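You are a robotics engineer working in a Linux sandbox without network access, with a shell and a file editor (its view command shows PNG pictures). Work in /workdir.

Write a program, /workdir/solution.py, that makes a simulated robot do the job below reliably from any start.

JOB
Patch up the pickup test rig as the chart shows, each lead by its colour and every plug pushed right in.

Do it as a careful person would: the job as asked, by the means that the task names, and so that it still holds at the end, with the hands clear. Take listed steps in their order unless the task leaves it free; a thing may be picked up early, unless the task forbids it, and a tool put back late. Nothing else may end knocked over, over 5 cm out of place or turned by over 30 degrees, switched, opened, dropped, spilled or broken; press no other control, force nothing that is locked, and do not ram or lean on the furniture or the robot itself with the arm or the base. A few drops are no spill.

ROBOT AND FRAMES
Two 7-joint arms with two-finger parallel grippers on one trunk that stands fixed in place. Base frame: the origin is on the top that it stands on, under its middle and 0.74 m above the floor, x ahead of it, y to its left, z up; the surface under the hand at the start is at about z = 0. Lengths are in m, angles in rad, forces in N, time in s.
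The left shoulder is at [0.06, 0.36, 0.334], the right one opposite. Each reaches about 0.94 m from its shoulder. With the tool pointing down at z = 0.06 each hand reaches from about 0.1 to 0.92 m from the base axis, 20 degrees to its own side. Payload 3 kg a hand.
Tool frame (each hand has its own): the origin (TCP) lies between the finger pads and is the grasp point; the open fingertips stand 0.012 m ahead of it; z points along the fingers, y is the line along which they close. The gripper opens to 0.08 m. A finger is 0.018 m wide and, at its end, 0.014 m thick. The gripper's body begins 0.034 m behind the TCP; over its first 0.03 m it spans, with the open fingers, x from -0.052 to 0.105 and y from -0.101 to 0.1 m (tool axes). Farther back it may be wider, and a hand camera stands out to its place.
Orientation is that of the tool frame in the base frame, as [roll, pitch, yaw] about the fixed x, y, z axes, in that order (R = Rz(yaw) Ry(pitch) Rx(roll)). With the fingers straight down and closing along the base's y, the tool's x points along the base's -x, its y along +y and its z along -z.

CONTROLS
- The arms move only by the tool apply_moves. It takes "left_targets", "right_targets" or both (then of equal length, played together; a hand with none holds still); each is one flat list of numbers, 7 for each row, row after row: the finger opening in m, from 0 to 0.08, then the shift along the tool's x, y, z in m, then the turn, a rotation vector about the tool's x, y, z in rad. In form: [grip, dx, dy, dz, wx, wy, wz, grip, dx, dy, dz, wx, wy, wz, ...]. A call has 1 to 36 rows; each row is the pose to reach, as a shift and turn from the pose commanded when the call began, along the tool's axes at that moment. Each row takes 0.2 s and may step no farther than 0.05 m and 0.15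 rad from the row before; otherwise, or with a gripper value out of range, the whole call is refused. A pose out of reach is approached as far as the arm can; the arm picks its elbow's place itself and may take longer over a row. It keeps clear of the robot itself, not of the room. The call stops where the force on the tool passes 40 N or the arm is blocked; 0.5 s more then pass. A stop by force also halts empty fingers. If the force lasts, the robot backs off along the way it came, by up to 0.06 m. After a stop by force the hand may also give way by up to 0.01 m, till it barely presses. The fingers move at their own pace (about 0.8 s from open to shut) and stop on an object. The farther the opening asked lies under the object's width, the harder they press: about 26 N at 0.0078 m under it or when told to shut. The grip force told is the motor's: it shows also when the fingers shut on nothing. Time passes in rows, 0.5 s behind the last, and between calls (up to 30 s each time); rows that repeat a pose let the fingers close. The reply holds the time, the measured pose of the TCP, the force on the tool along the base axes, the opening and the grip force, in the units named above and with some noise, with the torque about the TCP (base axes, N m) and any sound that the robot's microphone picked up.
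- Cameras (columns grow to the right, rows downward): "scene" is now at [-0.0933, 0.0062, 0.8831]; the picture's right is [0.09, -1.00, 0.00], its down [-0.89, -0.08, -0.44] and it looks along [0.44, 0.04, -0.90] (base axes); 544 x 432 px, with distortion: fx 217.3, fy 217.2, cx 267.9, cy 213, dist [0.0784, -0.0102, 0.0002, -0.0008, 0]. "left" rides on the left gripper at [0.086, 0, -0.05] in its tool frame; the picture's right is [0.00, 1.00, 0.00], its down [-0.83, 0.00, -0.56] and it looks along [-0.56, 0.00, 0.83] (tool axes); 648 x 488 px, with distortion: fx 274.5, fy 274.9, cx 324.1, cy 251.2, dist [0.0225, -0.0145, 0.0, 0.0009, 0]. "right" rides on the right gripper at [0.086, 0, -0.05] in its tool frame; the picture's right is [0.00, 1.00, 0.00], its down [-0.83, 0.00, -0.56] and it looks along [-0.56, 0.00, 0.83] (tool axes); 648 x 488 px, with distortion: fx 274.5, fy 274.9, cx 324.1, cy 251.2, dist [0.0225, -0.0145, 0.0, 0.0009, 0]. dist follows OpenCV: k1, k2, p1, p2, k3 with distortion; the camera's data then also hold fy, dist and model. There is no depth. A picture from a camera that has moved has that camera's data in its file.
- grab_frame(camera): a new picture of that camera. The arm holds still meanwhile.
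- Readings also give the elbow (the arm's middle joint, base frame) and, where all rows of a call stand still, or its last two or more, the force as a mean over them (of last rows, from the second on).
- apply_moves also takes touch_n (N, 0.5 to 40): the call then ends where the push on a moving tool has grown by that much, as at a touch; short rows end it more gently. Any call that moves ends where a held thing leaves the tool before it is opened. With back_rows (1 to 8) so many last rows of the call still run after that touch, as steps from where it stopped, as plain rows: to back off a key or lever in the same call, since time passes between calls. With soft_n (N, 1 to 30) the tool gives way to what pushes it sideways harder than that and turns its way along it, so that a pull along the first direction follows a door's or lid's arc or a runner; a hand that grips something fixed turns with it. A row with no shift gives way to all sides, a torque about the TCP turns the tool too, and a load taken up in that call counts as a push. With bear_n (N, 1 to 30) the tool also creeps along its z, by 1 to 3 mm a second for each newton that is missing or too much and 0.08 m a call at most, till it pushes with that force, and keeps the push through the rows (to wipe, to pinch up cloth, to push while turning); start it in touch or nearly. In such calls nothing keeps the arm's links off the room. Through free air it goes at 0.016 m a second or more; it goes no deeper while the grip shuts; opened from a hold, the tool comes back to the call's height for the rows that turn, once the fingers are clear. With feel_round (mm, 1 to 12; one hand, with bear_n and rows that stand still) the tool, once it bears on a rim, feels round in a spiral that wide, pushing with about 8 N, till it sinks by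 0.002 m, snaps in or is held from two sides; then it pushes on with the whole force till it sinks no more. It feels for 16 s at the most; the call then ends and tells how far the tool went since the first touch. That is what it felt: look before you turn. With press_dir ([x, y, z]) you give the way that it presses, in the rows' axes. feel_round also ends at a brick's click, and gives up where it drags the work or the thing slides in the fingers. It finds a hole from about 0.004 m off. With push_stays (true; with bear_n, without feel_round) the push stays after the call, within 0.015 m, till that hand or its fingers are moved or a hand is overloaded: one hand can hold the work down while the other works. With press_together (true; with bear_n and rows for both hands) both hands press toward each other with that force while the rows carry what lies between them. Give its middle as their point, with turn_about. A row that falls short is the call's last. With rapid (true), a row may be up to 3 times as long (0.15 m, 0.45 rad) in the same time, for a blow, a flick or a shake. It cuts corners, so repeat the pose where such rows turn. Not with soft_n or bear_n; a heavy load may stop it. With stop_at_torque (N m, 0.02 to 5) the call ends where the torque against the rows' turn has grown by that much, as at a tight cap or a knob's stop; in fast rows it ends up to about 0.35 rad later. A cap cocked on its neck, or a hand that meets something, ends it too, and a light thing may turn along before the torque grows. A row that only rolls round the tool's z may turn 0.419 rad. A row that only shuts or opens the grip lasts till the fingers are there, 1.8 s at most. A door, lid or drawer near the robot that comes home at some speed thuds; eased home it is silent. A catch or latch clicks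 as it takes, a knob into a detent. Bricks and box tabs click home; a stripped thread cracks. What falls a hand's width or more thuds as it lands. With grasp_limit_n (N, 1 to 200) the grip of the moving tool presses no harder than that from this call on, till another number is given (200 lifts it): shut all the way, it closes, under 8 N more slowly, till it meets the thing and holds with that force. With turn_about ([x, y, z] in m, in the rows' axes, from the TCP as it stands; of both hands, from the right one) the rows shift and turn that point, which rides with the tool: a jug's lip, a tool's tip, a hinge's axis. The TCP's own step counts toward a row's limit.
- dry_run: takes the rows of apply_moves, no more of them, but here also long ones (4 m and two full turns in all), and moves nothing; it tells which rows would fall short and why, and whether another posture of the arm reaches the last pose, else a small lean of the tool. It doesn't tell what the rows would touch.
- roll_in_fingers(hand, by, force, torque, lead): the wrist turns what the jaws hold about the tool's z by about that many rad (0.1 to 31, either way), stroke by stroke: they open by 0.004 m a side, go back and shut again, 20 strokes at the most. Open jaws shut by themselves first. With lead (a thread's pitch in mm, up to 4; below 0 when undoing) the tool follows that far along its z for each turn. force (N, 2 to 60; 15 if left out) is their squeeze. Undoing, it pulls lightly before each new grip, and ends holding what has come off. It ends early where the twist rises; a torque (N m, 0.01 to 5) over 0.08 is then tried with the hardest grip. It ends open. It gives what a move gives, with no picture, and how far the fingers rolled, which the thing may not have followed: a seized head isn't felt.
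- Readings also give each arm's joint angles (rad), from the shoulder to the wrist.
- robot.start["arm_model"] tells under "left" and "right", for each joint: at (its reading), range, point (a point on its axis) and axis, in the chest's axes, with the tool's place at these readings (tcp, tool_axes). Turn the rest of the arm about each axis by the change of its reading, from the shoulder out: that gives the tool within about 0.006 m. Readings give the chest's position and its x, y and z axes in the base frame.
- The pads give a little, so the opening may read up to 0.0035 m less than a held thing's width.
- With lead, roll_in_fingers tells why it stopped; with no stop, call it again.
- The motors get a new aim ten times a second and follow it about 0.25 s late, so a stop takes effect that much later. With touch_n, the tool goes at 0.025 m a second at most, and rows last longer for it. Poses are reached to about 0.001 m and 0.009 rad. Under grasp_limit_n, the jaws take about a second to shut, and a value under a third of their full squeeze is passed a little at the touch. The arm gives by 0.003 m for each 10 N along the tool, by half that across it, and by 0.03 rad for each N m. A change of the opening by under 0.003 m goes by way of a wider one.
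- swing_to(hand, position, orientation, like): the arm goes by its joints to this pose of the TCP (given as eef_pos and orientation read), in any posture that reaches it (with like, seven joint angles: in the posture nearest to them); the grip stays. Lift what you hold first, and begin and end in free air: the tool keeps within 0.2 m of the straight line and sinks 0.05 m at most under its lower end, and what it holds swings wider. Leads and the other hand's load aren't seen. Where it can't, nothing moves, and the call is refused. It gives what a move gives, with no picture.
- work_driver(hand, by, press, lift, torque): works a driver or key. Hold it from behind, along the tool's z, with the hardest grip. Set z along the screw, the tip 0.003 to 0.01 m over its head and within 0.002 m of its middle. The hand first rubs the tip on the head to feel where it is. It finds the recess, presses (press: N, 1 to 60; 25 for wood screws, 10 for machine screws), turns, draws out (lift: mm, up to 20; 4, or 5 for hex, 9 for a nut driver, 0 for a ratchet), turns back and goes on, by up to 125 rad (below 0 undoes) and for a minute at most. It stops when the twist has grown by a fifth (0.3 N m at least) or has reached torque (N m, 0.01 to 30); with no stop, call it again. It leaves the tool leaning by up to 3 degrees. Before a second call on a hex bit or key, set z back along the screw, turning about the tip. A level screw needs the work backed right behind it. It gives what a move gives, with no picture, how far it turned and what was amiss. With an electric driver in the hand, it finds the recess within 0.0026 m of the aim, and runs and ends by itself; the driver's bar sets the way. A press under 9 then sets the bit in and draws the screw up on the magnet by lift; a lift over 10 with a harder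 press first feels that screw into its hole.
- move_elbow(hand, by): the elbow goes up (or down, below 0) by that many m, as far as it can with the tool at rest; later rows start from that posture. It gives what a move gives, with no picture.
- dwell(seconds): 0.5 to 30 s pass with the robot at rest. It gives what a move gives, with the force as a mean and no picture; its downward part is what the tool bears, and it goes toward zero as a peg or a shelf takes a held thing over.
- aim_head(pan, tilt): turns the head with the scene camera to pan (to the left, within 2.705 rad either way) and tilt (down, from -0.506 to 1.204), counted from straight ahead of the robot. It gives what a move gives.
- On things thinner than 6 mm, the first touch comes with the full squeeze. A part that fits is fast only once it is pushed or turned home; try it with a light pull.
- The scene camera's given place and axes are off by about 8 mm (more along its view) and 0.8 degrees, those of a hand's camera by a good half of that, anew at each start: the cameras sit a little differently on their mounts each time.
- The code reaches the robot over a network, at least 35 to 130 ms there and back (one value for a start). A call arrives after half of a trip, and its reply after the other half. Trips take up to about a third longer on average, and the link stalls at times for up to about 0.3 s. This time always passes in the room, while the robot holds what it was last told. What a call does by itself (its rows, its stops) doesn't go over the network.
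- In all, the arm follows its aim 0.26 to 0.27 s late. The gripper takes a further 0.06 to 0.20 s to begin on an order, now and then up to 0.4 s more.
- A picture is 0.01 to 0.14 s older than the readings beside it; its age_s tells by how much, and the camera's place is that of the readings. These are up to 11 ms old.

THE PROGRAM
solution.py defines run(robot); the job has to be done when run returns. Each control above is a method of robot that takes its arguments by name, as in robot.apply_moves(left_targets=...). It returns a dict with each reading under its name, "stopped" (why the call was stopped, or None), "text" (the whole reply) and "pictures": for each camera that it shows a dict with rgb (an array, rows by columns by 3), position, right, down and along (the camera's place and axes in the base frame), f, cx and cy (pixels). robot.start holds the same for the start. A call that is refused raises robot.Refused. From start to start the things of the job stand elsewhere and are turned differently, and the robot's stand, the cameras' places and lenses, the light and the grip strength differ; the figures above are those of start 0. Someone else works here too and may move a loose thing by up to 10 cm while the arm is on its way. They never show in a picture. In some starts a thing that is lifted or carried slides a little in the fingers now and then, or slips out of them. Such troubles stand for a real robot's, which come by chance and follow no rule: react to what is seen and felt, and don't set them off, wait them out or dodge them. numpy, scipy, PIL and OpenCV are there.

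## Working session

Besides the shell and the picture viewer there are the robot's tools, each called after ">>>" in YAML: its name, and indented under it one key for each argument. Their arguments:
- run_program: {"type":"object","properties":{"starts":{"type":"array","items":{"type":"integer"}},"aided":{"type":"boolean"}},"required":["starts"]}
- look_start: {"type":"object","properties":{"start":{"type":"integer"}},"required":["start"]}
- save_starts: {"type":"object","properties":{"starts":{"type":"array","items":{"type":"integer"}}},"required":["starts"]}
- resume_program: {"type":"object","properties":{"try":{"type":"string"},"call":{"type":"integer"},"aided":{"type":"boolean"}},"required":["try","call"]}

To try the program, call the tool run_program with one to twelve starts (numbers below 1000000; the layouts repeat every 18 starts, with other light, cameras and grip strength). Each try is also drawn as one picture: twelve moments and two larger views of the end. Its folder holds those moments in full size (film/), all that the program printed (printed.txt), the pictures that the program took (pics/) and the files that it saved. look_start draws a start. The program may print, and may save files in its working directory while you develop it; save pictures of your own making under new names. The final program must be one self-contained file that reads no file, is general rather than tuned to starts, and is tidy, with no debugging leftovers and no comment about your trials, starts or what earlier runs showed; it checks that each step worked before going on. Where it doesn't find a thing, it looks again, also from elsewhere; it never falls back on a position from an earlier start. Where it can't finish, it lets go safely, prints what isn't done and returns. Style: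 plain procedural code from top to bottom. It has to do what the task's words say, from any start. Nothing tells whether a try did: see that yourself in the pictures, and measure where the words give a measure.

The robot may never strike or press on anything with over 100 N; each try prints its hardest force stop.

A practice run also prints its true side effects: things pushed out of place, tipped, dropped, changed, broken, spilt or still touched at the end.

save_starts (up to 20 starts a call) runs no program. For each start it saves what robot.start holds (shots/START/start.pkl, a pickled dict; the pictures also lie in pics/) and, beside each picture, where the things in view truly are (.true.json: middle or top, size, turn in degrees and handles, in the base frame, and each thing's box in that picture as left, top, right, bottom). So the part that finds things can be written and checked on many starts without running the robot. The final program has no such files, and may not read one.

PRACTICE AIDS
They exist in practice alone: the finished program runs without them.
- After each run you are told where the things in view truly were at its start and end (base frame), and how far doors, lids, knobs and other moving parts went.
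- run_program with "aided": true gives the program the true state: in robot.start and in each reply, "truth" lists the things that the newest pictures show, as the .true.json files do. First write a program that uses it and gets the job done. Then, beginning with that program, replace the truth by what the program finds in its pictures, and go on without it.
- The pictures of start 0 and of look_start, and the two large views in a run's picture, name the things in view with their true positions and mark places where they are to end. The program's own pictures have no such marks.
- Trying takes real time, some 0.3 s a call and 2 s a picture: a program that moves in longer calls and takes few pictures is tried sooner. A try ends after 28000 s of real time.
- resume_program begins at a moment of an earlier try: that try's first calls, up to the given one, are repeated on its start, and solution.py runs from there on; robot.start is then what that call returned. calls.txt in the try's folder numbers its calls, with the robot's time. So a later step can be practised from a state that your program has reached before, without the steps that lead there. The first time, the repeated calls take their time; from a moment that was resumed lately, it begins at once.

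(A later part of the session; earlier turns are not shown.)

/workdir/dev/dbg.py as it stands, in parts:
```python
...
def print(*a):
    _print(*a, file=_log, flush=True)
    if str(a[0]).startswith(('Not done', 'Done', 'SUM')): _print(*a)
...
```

>>> run_program:
  starts: [180001,180002,180004,180008,180009,180012,180013]

```text
start 180001: the program ran to its end; ended at 454 s after 265 calls; force stops 0; side effects: none; picture: runs/024_start180001/film.png
truly, at the start (base frame, m): red patch lead middle [0.273, -0.014, 0.003]; red jack plug middle [0.393, -0.044, 0.007], turned 65.0 degrees; red jack plug middle [0.374, -0.086, 0.007], turned 65.0 degrees; blue patch lead middle [0.28, 0.189, 0.003]; blue jack plug middle [0.4, 0.22, 0.007], turned 94.0 degrees; blue jack plug middle [0.403, 0.175, 0.007], turned 94.0 degrees; green patch lead middle [0.292, -0.249, 0.003]; green jack plug middle [0.396, -0.182, 0.007], turned 112.0 degrees; green jack plug middle [0.413, -0.225, 0.007], turned 112.0 degrees; orange patch lead middle [0.278, 0.085, 0.003]; orange jack plug middle [0.398, 0.116, 0.007], turned 93.0 degrees; orange jack plug middle [0.401, 0.07, 0.007], turned 93.0 degrees; patch chart middle [0.686, 0.031, 0.133], turned -91.0 degrees; red scrap tray middle [0.33, -0.415, 0.014], turned -90.0 degrees; pickup leaflet middle [0.579, -0.61, 0.133], turned -90.0 degrees
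truly, at the end (base frame, m): red patch lead middle [0.368, 0.199, 0.024]; red jack plug middle [0.466, 0.106, 0.03], turned 90.0 degrees; red jack plug middle [0.466, 0.29, 0.03], turned 90.0 degrees; blue patch lead middle [0.351, 0.129, 0.016]; blue jack plug middle [0.466, 0.2, 0.03], turned 90.0 degrees; blue jack plug middle [0.466, 0.062, 0.03], turned 90.0 degrees; green patch lead middle [0.347, -0.021, 0.015]; green jack plug middle [0.466, 0.018, 0.03], turned 90.0 degrees; green jack plug middle [0.466, -0.051, 0.03], turned 90.0 degrees; orange patch lead middle [0.353, -0.138, 0.017]; orange jack plug middle [0.466, -0.174, 0.03], turned 90.0 degrees; orange jack plug middle [0.467, -0.097, 0.03], turned 90.0 degrees; pickup leaflet middle [0.579, -0.61, 0.133], turned -90.0 degrees; red scrap tray middle [0.33, -0.415, 0.014], turned -90.0 degrees; new copper coil middle [0.3, -0.785, 0.006], turned -82.0 degrees; pickup baseplate middle [0.38, -0.81, 0.009], turned -94.0 degrees
Done: every plug is right in.

start 180002: the program ran to its end; ended at 435 s after 270 calls; force stops 0; side effects: none; picture: runs/024_start180002/film.png
truly, at the start (base frame, m): red patch lead middle [0.237, -0.05, 0.003]; red jack plug middle [0.359, -0.027, 0.007], turned 90.0 degrees; red jack plug middle [0.359, -0.073, 0.007], turned 90.0 degrees; blue patch lead middle [0.275, 0.227, 0.003]; blue jack plug middle [0.398, 0.22, 0.007], turned 76.0 degrees; blue jack plug middle [0.387, 0.175, 0.007], turned 76.0 degrees; green patch lead middle [0.243, -0.176, 0.003]; green jack plug middle [0.356, -0.128, 0.007], turned 102.0 degrees; green jack plug middle [0.366, -0.174, 0.007], turned 102.0 degrees; orange patch lead middle [0.285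, 0.112, 0.003]; orange jack plug middle [0.405, 0.08, 0.007], turned 64.0 degrees; orange jack plug middle [0.385, 0.038, 0.007], turned 64.0 degrees; patch chart middle [0.686, 0.02, 0.133], turned -90.0 degrees
truly, at the end (base frame, m): red patch lead middle [0.368, 0.198, 0.024]; red jack plug middle [0.466, 0.106, 0.03], turned 90.0 degrees; red jack plug middle [0.466, 0.29, 0.03], turned 90.0 degrees; blue patch lead middle [0.351, 0.13, 0.016]; blue jack plug middle [0.466, 0.2, 0.03], turned 90.0 degrees; blue jack plug middle [0.466, 0.062, 0.03], turned 90.0 degrees; green patch lead middle [0.354, -0.012, 0.017]; green jack plug middle [0.466, -0.051, 0.03], turned 90.0 degrees; green jack plug middle [0.466, 0.018, 0.03], turned 90.0 degrees; orange patch lead middle [0.347, -0.132, 0.015]; orange jack plug middle [0.466, -0.097, 0.03], turned 90.0 degrees; orange jack plug middle [0.466, -0.174, 0.03], turned 90.0 degrees; pickup leaflet middle [0.579, -0.61, 0.133], turned -90.0 degrees; red scrap tray middle [0.33, -0.415, 0.014], turned -90.0 degrees; new copper coil middle [0.3, -0.785, 0.006], turned -82.0 degrees; pickup baseplate middle [0.38, -0.81, 0.009], turned -94.0 degrees
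Done: every plug is right in.

start 180004: the program ran to its end; ended at 430 s after 261 calls; force stops 0; side effects: none; picture: runs/024_start180004/film.png
truly, at the start (base frame, m): red patch lead middle [0.253, 0.028, 0.003]; red jack plug middle [0.375, 0.009, 0.007], turned 70.0 degrees; red jack plug middle [0.359, -0.035, 0.007], turned 70.0 degrees; blue patch lead middle [0.268, 0.223, 0.003]; blue jack plug middle [0.391, 0.214, 0.007], turned 75.0 degrees; blue jack plug middle [0.38, 0.17, 0.007], turned 75.0 degrees; green patch lead middle [0.291, -0.226, 0.003]; green jack plug middle [0.381, -0.142, 0.007], turned 123.0 degrees; green jack plug middle [0.405, -0.18, 0.007], turned 123.0 degrees; orange patch lead middle [0.255, 0.123, 0.003]; orange jack plug middle [0.379, 0.121, 0.007], turned 78.0 degrees; orange jack plug middle [0.369, 0.076, 0.007], turned 78.0 degrees; patch chart middle [0.685, -0.031, 0.133], turned -90.0 degrees
truly, at the end (base frame, m): red patch lead middle [0.37, 0.197, 0.025]; red jack plug middle [0.466, 0.106, 0.03], turned 90.0 degrees; red jack plug middle [0.466, 0.29, 0.03], turned 90.0 degrees; blue patch lead middle [0.351, 0.129, 0.016]; blue jack plug middle [0.466, 0.2, 0.03], turned 90.0 degrees; blue jack plug middle [0.466, 0.062, 0.03], turned 90.0 degrees; green patch lead middle [0.347, -0.014, 0.015]; green jack plug middle [0.466, 0.018, 0.03], turned 90.0 degrees; green jack plug middle [0.466, -0.051, 0.03], turned 90.0 degrees; orange patch lead middle [0.347, -0.132, 0.014]; orange jack plug middle [0.466, -0.097, 0.03], turned 90.0 degrees; orange jack plug middle [0.466, -0.174, 0.03], turned 90.0 degrees; pickup leaflet middle [0.579, -0.61, 0.133], turned -90.0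 degrees; red scrap tray middle [0.33, -0.415, 0.014], turned -90.0 degrees; new copper coil middle [0.3, -0.785, 0.006], turned -82.0 degrees; pickup baseplate middle [0.38, -0.81, 0.009], turned -94.0 degrees
Done: every plug is right in.

start 180008: the program ran to its end; ended at 474 s after 283 calls; force stops 0; side effects: none; picture: runs/024_start180008/film.png
truly, at the start (base frame, m): red patch lead middle [0.258, -0.06, 0.003]; red jack plug middle [0.38, -0.044, 0.007], turned 87.0 degrees; red jack plug middle [0.377, -0.09, 0.007], turned 87.0 degrees; blue patch lead middle [0.27, 0.192, 0.003]; blue jack plug middle [0.39, 0.222, 0.007], turned 93.0 degrees; blue jack plug middle [0.392, 0.176, 0.007], turned 93.0 degrees; green patch lead middle [0.23, -0.151, 0.003]; green jack plug middle [0.353, -0.158, 0.007], turned 76.0 degrees; green jack plug middle [0.342, -0.203, 0.007], turned 76.0 degrees; orange patch lead middle [0.248, 0.014, 0.003]; orange jack plug middle [0.365, 0.052, 0.007], turned 97.0 degrees; orange jack plug middle [0.371, 0.007, 0.007], turned 97.0 degrees; patch chart middle [0.689, 0.019, 0.133], turned -90.0 degrees; red scrap tray middle [0.33, -0.415, 0.014], turned -90.0 degrees
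truly, at the end (base frame, m): red patch lead middle [0.367, 0.199, 0.024]; red jack plug middle [0.466, 0.106, 0.03], turned 90.0 degrees; red jack plug middle [0.466, 0.29, 0.03], turned 90.0 degrees; blue patch lead middle [0.351, 0.129, 0.015]; blue jack plug middle [0.466, 0.2, 0.03], turned 90.0 degrees; blue jack plug middle [0.466, 0.062, 0.03], turned 90.0 degrees; green patch lead middle [0.348, -0.026, 0.015]; green jack plug middle [0.466, 0.018, 0.03], turned 90.0 degrees; green jack plug middle [0.466, -0.051, 0.03], turned 90.0 degrees; orange patch lead middle [0.354, -0.143, 0.018]; orange jack plug middle [0.466, -0.174, 0.03], turned 90.0 degrees; orange jack plug middle [0.467, -0.097, 0.03], turned 90.0 degrees; pickup leaflet middle [0.579, -0.61, 0.133], turned -90.0 degrees; red scrap tray middle [0.33, -0.415, 0.014], turned -90.0 degrees; new copper coil middle [0.3, -0.785, 0.006], turned -82.0 degrees; pickup baseplate middle [0.38, -0.81, 0.009], turned -94.0 degrees
Done: every plug is right in.

start 180009: the program ran to its end; ended at 441 s after 267 calls; force stops 0; side effects: none; picture: runs/024_start180009/film.png
truly, at the start (base frame, m): red patch lead middle [0.255, -0.018, 0.003]; red jack plug middle [0.379, -0.023, 0.007], turned 77.0 degrees; red jack plug middle [0.368, -0.068, 0.007], turned 77.0 degrees; blue patch lead middle [0.248, 0.215, 0.003]; blue jack plug middle [0.372, 0.219, 0.007], turned 82.0 degrees; blue jack plug middle [0.365, 0.174, 0.007], turned 82.0 degrees; green patch lead middle [0.276, -0.121, 0.003]; green jack plug middle [0.387, -0.175, 0.007], turned 54.0 degrees; green jack plug middle [0.36, -0.212, 0.007], turned 54.0 degrees; orange patch lead middle [0.284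, 0.089, 0.003]; orange jack plug middle [0.403, 0.123, 0.007], turned 95.0 degrees; orange jack plug middle [0.407, 0.077, 0.007], turned 95.0 degrees; patch chart middle [0.686, 0.02, 0.133], turned -90.0 degrees; red scrap tray middle [0.33, -0.415, 0.014], turned -90.0 degrees
truly, at the end (base frame, m): red patch lead middle [0.369, 0.199, 0.024]; red jack plug middle [0.466, 0.106, 0.03], turned 90.0 degrees; red jack plug middle [0.466, 0.29, 0.03], turned 90.0 degrees; blue patch lead middle [0.351, 0.129, 0.016]; blue jack plug middle [0.466, 0.2, 0.03], turned 90.0 degrees; blue jack plug middle [0.466, 0.062, 0.03], turned 90.0 degrees; green patch lead middle [0.347, -0.014, 0.016]; green jack plug middle [0.466, 0.018, 0.03], turned 90.0 degrees; green jack plug middle [0.466, -0.051, 0.03], turned 90.0 degrees; orange patch lead middle [0.347, -0.132, 0.015]; orange jack plug middle [0.466, -0.097, 0.03], turned 90.0 degrees; orange jack plug middle [0.466, -0.174, 0.03], turned 90.0 degrees; pickup leaflet middle [0.579, -0.61, 0.133], turned -90.0 degrees; red scrap tray middle [0.33, -0.415, 0.014], turned -90.0 degrees; new copper coil middle [0.3, -0.785, 0.006], turned -82.0 degrees; pickup baseplate middle [0.38, -0.81, 0.009], turned -94.0 degrees
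Done: every plug is right in.

start 180012: the program ran to its end; ended at 436 s after 266 calls; force stops 0; side effects: none; picture: runs/024_start180012/film.png
truly, at the start (base frame, m): red patch lead middle [0.258, -0.108, 0.003]; red jack plug middle [0.338, -0.014, 0.007], turned 128.0 degrees; red jack plug middle [0.367, -0.051, 0.007], turned 128.0 degrees; blue patch lead middle [0.264, 0.205, 0.003]; blue jack plug middle [0.387, 0.216, 0.007], turned 84.0 degrees; blue jack plug middle [0.383, 0.17, 0.007], turned 84.0 degrees; green patch lead middle [0.259, -0.254, 0.003]; green jack plug middle [0.349, -0.17, 0.007], turned 122.0 degrees; green jack plug middle [0.373, -0.209, 0.007], turned 122.0 degrees; orange patch lead middle [0.263, 0.129, 0.003]; orange jack plug middle [0.387, 0.128, 0.007], turned 79.0 degrees; orange jack plug middle [0.378, 0.083, 0.007], turned 79.0 degrees; patch chart middle [0.686, 0.02, 0.133], turned -90.0 degrees
truly, at the end (base frame, m): red patch lead middle [0.369, 0.198, 0.024]; red jack plug middle [0.466, 0.106, 0.03], turned 90.0 degrees; red jack plug middle [0.466, 0.29, 0.03], turned 91.0 degrees; blue patch lead middle [0.351, 0.129, 0.016]; blue jack plug middle [0.466, 0.2, 0.03], turned 90.0 degrees; blue jack plug middle [0.466, 0.062, 0.03], turned 90.0 degrees; green patch lead middle [0.347, -0.014, 0.016]; green jack plug middle [0.466, 0.018, 0.03], turned 90.0 degrees; green jack plug middle [0.466, -0.051, 0.03], turned 90.0 degrees; orange patch lead middle [0.347, -0.132, 0.015]; orange jack plug middle [0.466, -0.097, 0.03], turned 90.0 degrees; orange jack plug middle [0.466, -0.174, 0.03], turned 90.0 degrees; pickup leaflet middle [0.579, -0.61, 0.133], turned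 -90.0 degrees; red scrap tray middle [0.33, -0.415, 0.014], turned -90.0 degrees; new copper coil middle [0.3, -0.785, 0.006], turned -82.0 degrees; pickup baseplate middle [0.38, -0.81, 0.009], turned -94.0 degrees
Done: every plug is right in.

start 180013: the program ran to its end; ended at 455 s after 265 calls; force stops 0; side effects: none; picture: runs/024_start180013/film.png
truly, at the start (base frame, m): red patch lead middle [0.237, -0.048, 0.003]; red jack plug middle [0.355, -0.011, 0.007], turned 96.0 degrees; red jack plug middle [0.36, -0.057, 0.007], turned 96.0 degrees; blue patch lead middle [0.287, 0.171, 0.003]; blue jack plug middle [0.401, 0.218, 0.007], turned 101.0 degrees; blue jack plug middle [0.411, 0.173, 0.007], turned 101.0 degrees; green patch lead middle [0.216, -0.209, 0.003]; green jack plug middle [0.308, -0.127, 0.007], turned 121.0 degrees; green jack plug middle [0.332, -0.167, 0.007], turned 121.0 degrees; orange patch lead middle [0.287, 0.047, 0.003]; orange jack plug middle [0.409, 0.069, 0.007], turned 90.0 degrees; orange jack plug middle [0.409, 0.023, 0.007], turned 90.0 degrees; patch chart middle [0.686, 0.02, 0.133], turned -90.0 degrees; red scrap tray middle [0.33, -0.415, 0.014], turned -90.0 degrees
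truly, at the end (base frame, m): red patch lead middle [0.368, 0.199, 0.024]; red jack plug middle [0.466, 0.106, 0.03], turned 90.0 degrees; red jack plug middle [0.466, 0.29, 0.03], turned 91.0 degrees; blue patch lead middle [0.351, 0.129, 0.016]; blue jack plug middle [0.466, 0.2, 0.03], turned 90.0 degrees; blue jack plug middle [0.466, 0.062, 0.03], turned 90.0 degrees; green patch lead middle [0.354, -0.012, 0.017]; green jack plug middle [0.466, -0.051, 0.03], turned 90.0 degrees; green jack plug middle [0.466, 0.018, 0.03], turned 90.0 degrees; orange patch lead middle [0.347, -0.132, 0.015]; orange jack plug middle [0.466, -0.097, 0.03], turned 90.0 degrees; orange jack plug middle [0.467, -0.174, 0.03], turned 90.0 degrees; pickup leaflet middle [0.579, -0.61, 0.133], turned -90.0 degrees; red scrap tray middle [0.33, -0.415, 0.014], turned -90.0 degrees; new copper coil middle [0.3, -0.785, 0.006], turned -82.0 degrees; pickup baseplate middle [0.38, -0.81, 0.009], turned -94.0 degrees
Done: every plug is right in.
```

```bash
cd /workdir && md5sum solution.py dev/main_v9.py && wc -l solution.py && ls -d runs/024_* runs/022_* && for d in runs/024_*; do echo "== $d"; tail -n 6 $d/printed.txt; done; d=$(ls -d runs/024_* | head -1); sed -n 1,70p $d/calls.txt | cut -c1-170
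```

```text
1fb8d9db09106b26c381766feb0a888e  solution.py
1fb8d9db09106b26c381766feb0a888e  dev/main_v9.py
1310 solution.py
runs/022_start7217
runs/022_start90000
runs/022_start90003
runs/022_start90005
runs/022_start90006
runs/022_start90007
runs/022_start90010
runs/022_start90011
runs/022_start90014
runs/022_start90015
runs/022_start90016
runs/022_start90017
runs/024_start180001
runs/024_start180002
runs/024_start180004
runs/024_start180008
runs/024_start180009
runs/024_start180012
runs/024_start180013
== runs/024_start180001
Done: every plug is right in.
== runs/024_start180002
Done: every plug is right in.
== runs/024_start180004
Done: every plug is right in.
== runs/024_start180008
Done: every plug is right in.
== runs/024_start180009
Done: every plug is right in.
== runs/024_start180012
Done: every plug is right in.
== runs/024_start180013
Done: every plug is right in.
1 1.1 s apply_moves
2 3.9 s apply_moves
3 6.8 s apply_moves
4 6.9 s grab_frame
5 7.1 s dry_run
6 9.4 s apply_moves
7 9.5 s grab_frame
8 9.8 s dry_run
9 12.1 s apply_moves
10 12.2 s grab_frame
11 12.3 s dry_run
12 14.8 s apply_moves
13 14.9 s grab_frame
14 15.0 s dry_run
15 17.6 s apply_moves
16 17.7 s grab_frame
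17 17.9 s dry_run
18 20.5 s apply_moves
19 20.6 s grab_frame
20 20.7 s dry_run
21 23.3 s apply_moves
22 23.4 s grab_frame
23 23.6 s dry_run
24 26.0 s apply_moves
25 26.1 s grab_frame
26 28.7 s apply_moves
27 30.5 s apply_moves
28 30.6 s grab_frame
29 33.4 s apply_moves
30 33.5 s grab_frame
31 38.1 s apply_moves
32 38.2 s grab_frame
33 39.8 s apply_moves
34 39.9 s grab_frame
35 41.9 s dry_run
36 44.2 s apply_moves
37 44.3 s grab_frame
38 45.7 s apply_moves
39 47.6 s apply_moves
40 48.9 s apply_moves
41 50.1 s apply_moves
42 52.3 s apply_moves
43 54.2 s apply_moves
44 67.9 s apply_moves
45 72.3 s apply_moves
46 74.9 s apply_moves
47 76.4 s apply_moves
48 78.8 s apply_moves
49 85.9 s apply_moves
50 87.8 s apply_moves
51 87.8 s grab_frame
52 90.6 s apply_moves
53 91.6 s apply_moves
54 92.7 s apply_moves
55 93.7 s apply_moves
56 94.7 s apply_moves
57 97.7 s apply_moves
58 99.9 s apply_moves
59 100.9 s apply_moves
60 101.8 s apply_moves
61 102.8 s apply_moves
62 105.3 s apply_moves
63 106.9 s swing_to
64 108.2 s apply_moves
65 108.3 s grab_frame
66 112.4 s apply_moves
67 112.5 s grab_frame
68 114.1 s apply_moves
69 114.2 s grab_frame
70 116.8 s dry_run
```

```bash
cd /workdir && grep -n "print(\|^def " solution.py
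```

```text
68:def hand_axes(yaw, lean):
73:def tool_axes(yaw, lean):
77:def heading(yaw, pitch=0.0):
81:def wrap(angle):
85:def tool_pose(job):
90:def felt(job, name):
94:def aimed(job):
100:def with_elbow_room(job, place, yaw, lean):
109:def rows_along(job, way, grip, step):
122:def as_targets(job, rows, longest=(0.049, 0.145)):
136:def move(job, *way, grip=None, step=0.045, hold=0, **options):
157:def correct(job, point, tolerance):
168:def in_reach(job, *way):
174:def rise(job, height):
181:def cramped(job, place):
186:def straighten(job):
209:def park(job, hand):
218:def as_view(picture):
225:def shifted(view, fix):
231:def look(job):
241:def look_down(job, over, height):
253:def project(view, points):
265:def sample(image, pixels):
273:def in_picture(view, pixels):
278:def hue_and_chroma(colours):
284:def hues(view):
292:def colour_maps(view):
312:def plane(origin, across, down, a_range, b_range, cell):
320:def on_rig(job, ahead, side, up):
325:def rig_coordinates(job, points):
329:def bench(job, aheads, sides, cell, up=0.003):
334:def yellow_patches(view, points, shades):
345:def find_selector(view):
356:def find_rig(job):
372:def find_socket(job, view, guess, reach):
394:def adjust(job, sightings, fix, slack):
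412:def sight_sockets(job, views, fix, reach):
424:def calibrate(job, wider):
448:def take_up(job, hand):
468:def wires_under(job, view, box):
497:def wires_on_chart(job, view):
503:def read_chart(job):
516:def seated_pose(job, k):
520:def plug_points(poses, local):
527:def along_plug(pose, distance):
531:def pattern_score(view, colour, poses):
554:def spot_plugs(job, view):
586:def outline(view, pose):
610:def search(score, start, spread, rounds):
622:def fit_plug(job, views, colour, guess, spread):
646:def examine(job, colour, guess):
659:def fit_hold(view, colour, guess):
700:def free_sockets(job, colour):
704:def other_colours(colour):
708:def lead_length(job, view, colours, aheads, sides):
714:def plug_distance(points, pose):
722:def seen_in_all(views, images, points):
730:def clutter(job, views, plugs, points):
743:def free_spot(job, view, colour, place):
762:def clear_of_rig(job, place, yaw, lean, opening, spare=0.0):
770:def troubles_near(job, place, radius):
777:def fingertip_drop(lean):
781:def hold_from(pose, place, yaw, lean):
787:def pin_at(job, hold, k, depth, miss=(0.0, 0.0)):
794:def goes_in(job, hold, k, spare=0.0):
799:def plan_grasps(job, pose, views, others, k):
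823:def reachable_grasp(job, grasps):
835:def reach_down(job, place, yaw, lean, opening):
851:def holding(job):
855:def pick(job, colour, pose, grasp):
874:def grip_in_socket(job, colour, k, gap):
882:def let_go(job):
891:def set_down(job, spot, yaw, lean):
902:def draw_from_under(job, views, colour, pose):
911:def plan_pinches(job, views, colour, plugs, points, yaws):
929:def pinch_near(job, pinches, near):
946:def pull_clear(job, overview, views, colour, pose, plugs):
961:def lay_out_anew(job, overview, colour, plugs):
981:def before_socket(job, hold, k):
986:def carry(job, hold, k, landing):
1007:def measure_hold(job, colour, hold, k):
1018:def tip_depth(job, hold, k):
1023:def press_home(job, hold, k):
1036:def enter(job, colour, hold, k):
1052:def seat_gap(job, view, colour, k):
1065:def check_seats(job, sockets):
1093:def plug_in(job, overview, colour, hold, k, landing):
1118:def survey(job):
1136:def curl_of(view, colour, pose, partners):
1147:def nearness(first, second):
1152:def possible_steps(leads):
1179:def cost_to_finish(leads):
1185:def next_step(job, view, plugs, colours):
1214:def start_over(job, overview, plugs, seat):
1231:def found_in_socket(job, colour):
1238:def patch_one(job):
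1276:def patch_all(job):
1289:def run(robot):
1303:        print("Done: every plug is right in.")
1306:        print(f"Not done ({why}):", ", ".join(left) or ("the check of the seats" if job["wires"] else "all leads"))
```

```bash
cd /workdir && sed -n 851,873p solution.py && sed -n 1023,1051p solution.py && python3 - <<'E'
import glob,re
for d in sorted(glob.glob('runs/022_*'))+sorted(glob.glob('runs/024_*')):
    L=[l.split() for l in open(d+'/calls.txt') if l.strip()]
    s=''
    for l in L[28:]:
        n=l[3]
        s+={'apply_moves':'m','grab_frame':'P','dry_run':'d','swing_to':'S'}.get(n,'?')
    print(d,len(L),'picks',len(re.findall('d+mP',s)))
    if '024' in d[:8]: print('   ',s)
E
```

```text
def holding(job):
    return felt(job, "finger_gap") > 0.008


def pick(job, colour, pose, grasp):
    """Grip a plug, if it still lies there. Returns the hold, or None."""
    place, yaw, lean, opening = grasp
    rise(job, 0.11)
    if move(job, (place + 0.09 * UP, yaw, lean), (place + 0.05 * UP, yaw, lean), grip=opening, hold=1):
        return None
    view = look(job)
    again = search(lambda poses, _: pattern_score(view, colour, poses), pose, (0.003, 0.003, 1e-5, 0.06, 1e-5), 5)
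    along, across, _ = np.abs((again[:3] - pose[:3]) @ hand_axes(pose[3], 0))
    if pattern_score(view, colour, again) < 0.4 or along > 0.01 or across > 0.004:
        return None
    if reach_down(job, *grasp) > 0.0055:
        return None
    move(job, aimed(job), grip=0.0)
    if not 0.0095 < felt(job, "finger_gap") < 0.0138:
        return None
    return hold_from(pose, tool_pose(job)[0], yaw, lean)


def press_home(job, hold, k):
    """Push a plug whose pin is in its socket till it snaps. Returns whether it did."""
    for limit in (20, 24, 28):
        place, yaw, lean = aimed(job)
        rest = TIP - SHOULDER + 0.011 - tip_depth(job, hold, k)
        stopped = move(job, (place + rest * heading(job["yaw"]), yaw, lean), step=0.004, touch_n=limit)
        if "snap" in job["reading"].get("heard", ""):
            return True
        if not stopped or not holding(job):
            break
    return False


def enter(job, colour, hold, k):
    """Feel the pin into socket k. Returns the hold as last seen and whether the pin is in."""
    for miss in ((0, 0), (0, 0), (0, 0.002), (0, -0.002), (0.002, 0), (-0.002, 0)):
        seen = measure_hold(job, colour, hold, k)
        if seen is None or not goes_in(job, seen, k):
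            return hold if seen is None else seen, False
        hold = seen
        move(job, pin_at(job, hold, k, -0.04, (0, 0.025)), pin_at(job, hold, k, -0.012, miss), step=0.02)
        if correct(job, pin_at(job, hold, k, -0.005, miss), 0.0008) is None and holding(job):
            move(job, pin_at(job, hold, k, 0.013, miss), step=0.0016, touch_n=8)
            if tip_depth(job, hold, k) > 0.007 and felt(job, "contact_force") @ heading(job["yaw"]) > -9:
                return hold, True
        move(job, pin_at(job, hold, k, -0.02, miss), step=0.02)
    return hold, False


runs/022_start7217 269 picks 8
runs/022_start90000 261 picks 8
runs/022_start90003 276 picks 8
runs/022_start90005 273 picks 8
runs/022_start90006 268 picks 8
runs/022_start90007 268 picks 8
runs/022_start90010 270 picks 8
runs/022_start90011 279 picks 8
runs/022_start90014 290 picks 8
runs/022_start90015 269 picks 8
runs/022_start90016 271 picks 8
runs/022_start90017 262 picks 8
runs/024_start180001 265 picks 8
    mPmPmPdmPmmmmmmmmmmmmmPmmmmmmmmmmmSmPmPmPdmPmmmmmmmmPmmmmmmmmPmPmPdmPmmmmmmmmmPmmmmmmmmmSmPmPmPdmPmmmmmmmmmmmmmPmmmmmmmmSmPmPmPdmPmmmmmmmmPmmmmmmmmPmPmPdmPmmmmmmmmPmmmmmmmmPmPmPdmPmmmmmmmmPmmmmmmmmSmPmPmPdmPmmmmmmmmPmmmmmmmmPmPmPmPmPmPmm
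runs/024_start180002 270 picks 8
    mPmPmPdmPmmmmmmmmmmmmmPmmmmmmmmmmmSmPmPmPdmPmmmmmmmmPmmmmmmmmmmmPmPmPdmPmmmmmmmmPmmmmmmmmmSmPmPmPdmPmmmmmmmmmmmmmPmmmmmmmmPmPmPdmPmmmmmmmmPmmmmmmmmmPmPmPdmPmmmmmmmmmPmmmmmmmmPmPmPdmPmmmmmmmmmPmmmmmmmmmPmPmPdmPmmmmmmmmmPmmmmmmmmmmPmPmPmPmPmPmm
runs/024_start180004 261 picks 8
    PmPmPdmPmmmmmmmmmmmmmPmmmmmmmmmSmPmPmPdmPmmmmmmmmPmmmmmmmmmPmPmPdmPmmmmmmmmPmmmmmmmmmSmPmPmPdmPmmmmmmmmmmmmmPmmmmmmmmPmPmPdmPmmmmmmmmPmmmmmmmmmmPmPmPdmPmmmmmmmmPmmmmmmmmmPmPmPdmPmmmmmmmmPmmmmmmmmPmPmPdmPmmmmmmmmPmmmmmmmmPmPmPmPmPmPmm
runs/024_start180008 283 picks 8
    mPmPmPdmPmmmmmmmmmmmmmPmmmmmmmmmSmPmPmPdmPmmmmmmmmPmmmmmmmmPmPmPdmPmmmmmmmmPmmmmmmmmSmPmmSmPmmSmPmPmPdmPmmmmmmmmmmmmmPmmmmmmmmmPmPmPdmPmmmmmmmmPmmmmmmPmmmmmmmmmmmPmPmPdmPmmmmmmmmPmmmmmmmmmmmPmPmPdmPmmmmmmmmPmmmmmmmmPmPmPdmPmmmmmmmmPmmmmmmmmmmPmPmPmPmPmPmm
runs/024_start180009 267 picks 8
    mPmPmPdmPmmmmmmmmmmmmmPmmmmmmmmmSmPmPmPdmPmmmmmmmmPmmmmmmmmmPmPmPdmPmmmmmmmmPmmmmmmmmmSmPmPmPdmPmmmmmmmmmmmmmPmmmmmmmmmmmPmPmPdmPmmmmmmmmPmmmmmmmmmPmPmPdmPmmmmmmmmPmmmmmmmmmmPmPmPdmPmmmmmmmmPmmmmmmmmmSmPmPmPdmPmmmmmmmmPmmmmmmmmmPmPmPmPmPmm
runs/024_start180012 266 picks 8
    mPmPmPdmPmmmmmmmmmmmmmPmmmmmmmmmmSmPmPmPdmPmmmmmmmmPmmmmmmmmmmPmPmPdmPmmmmmmmmPmmmmmmmmmSmPmPmPdmPmmmmmmmmmmmmmPmmmmmmmmmPmPmPdmPmmmmmmmmPmmmmmmmmmPmPmPdmPmmmmmmmmPmmmmmmmmmPmPmPdmPmmmmmmmmPmmmmmmmmmPmPmPdmPmmmmmmmmPmmmmmmmmmPmPmPmPmPmPmm
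runs/024_start180013 265 picks 8
    PmPmPdmPmmmmmmmmmmmmmPmmmmmmmmSmPmPmPdmPmmmmmmmmPmmmmmmmmPmPmPdmPmmmmmmmmPmmmmmmmmmSmPmPmPdmPmmmmmmmmmmmmmPmmmmmmmmmPmPmPdmPmmmmmmmmPmmmmmmmmmPmPmPdmPmmmmmmmmPmmmmmmmmmmPmPmPdmPmmmmmmmmPmmmmmmmmmmmSmPmPmPdmPmmmmmmmmPmmmmmmmmPmPmPmPmPmPmm
```

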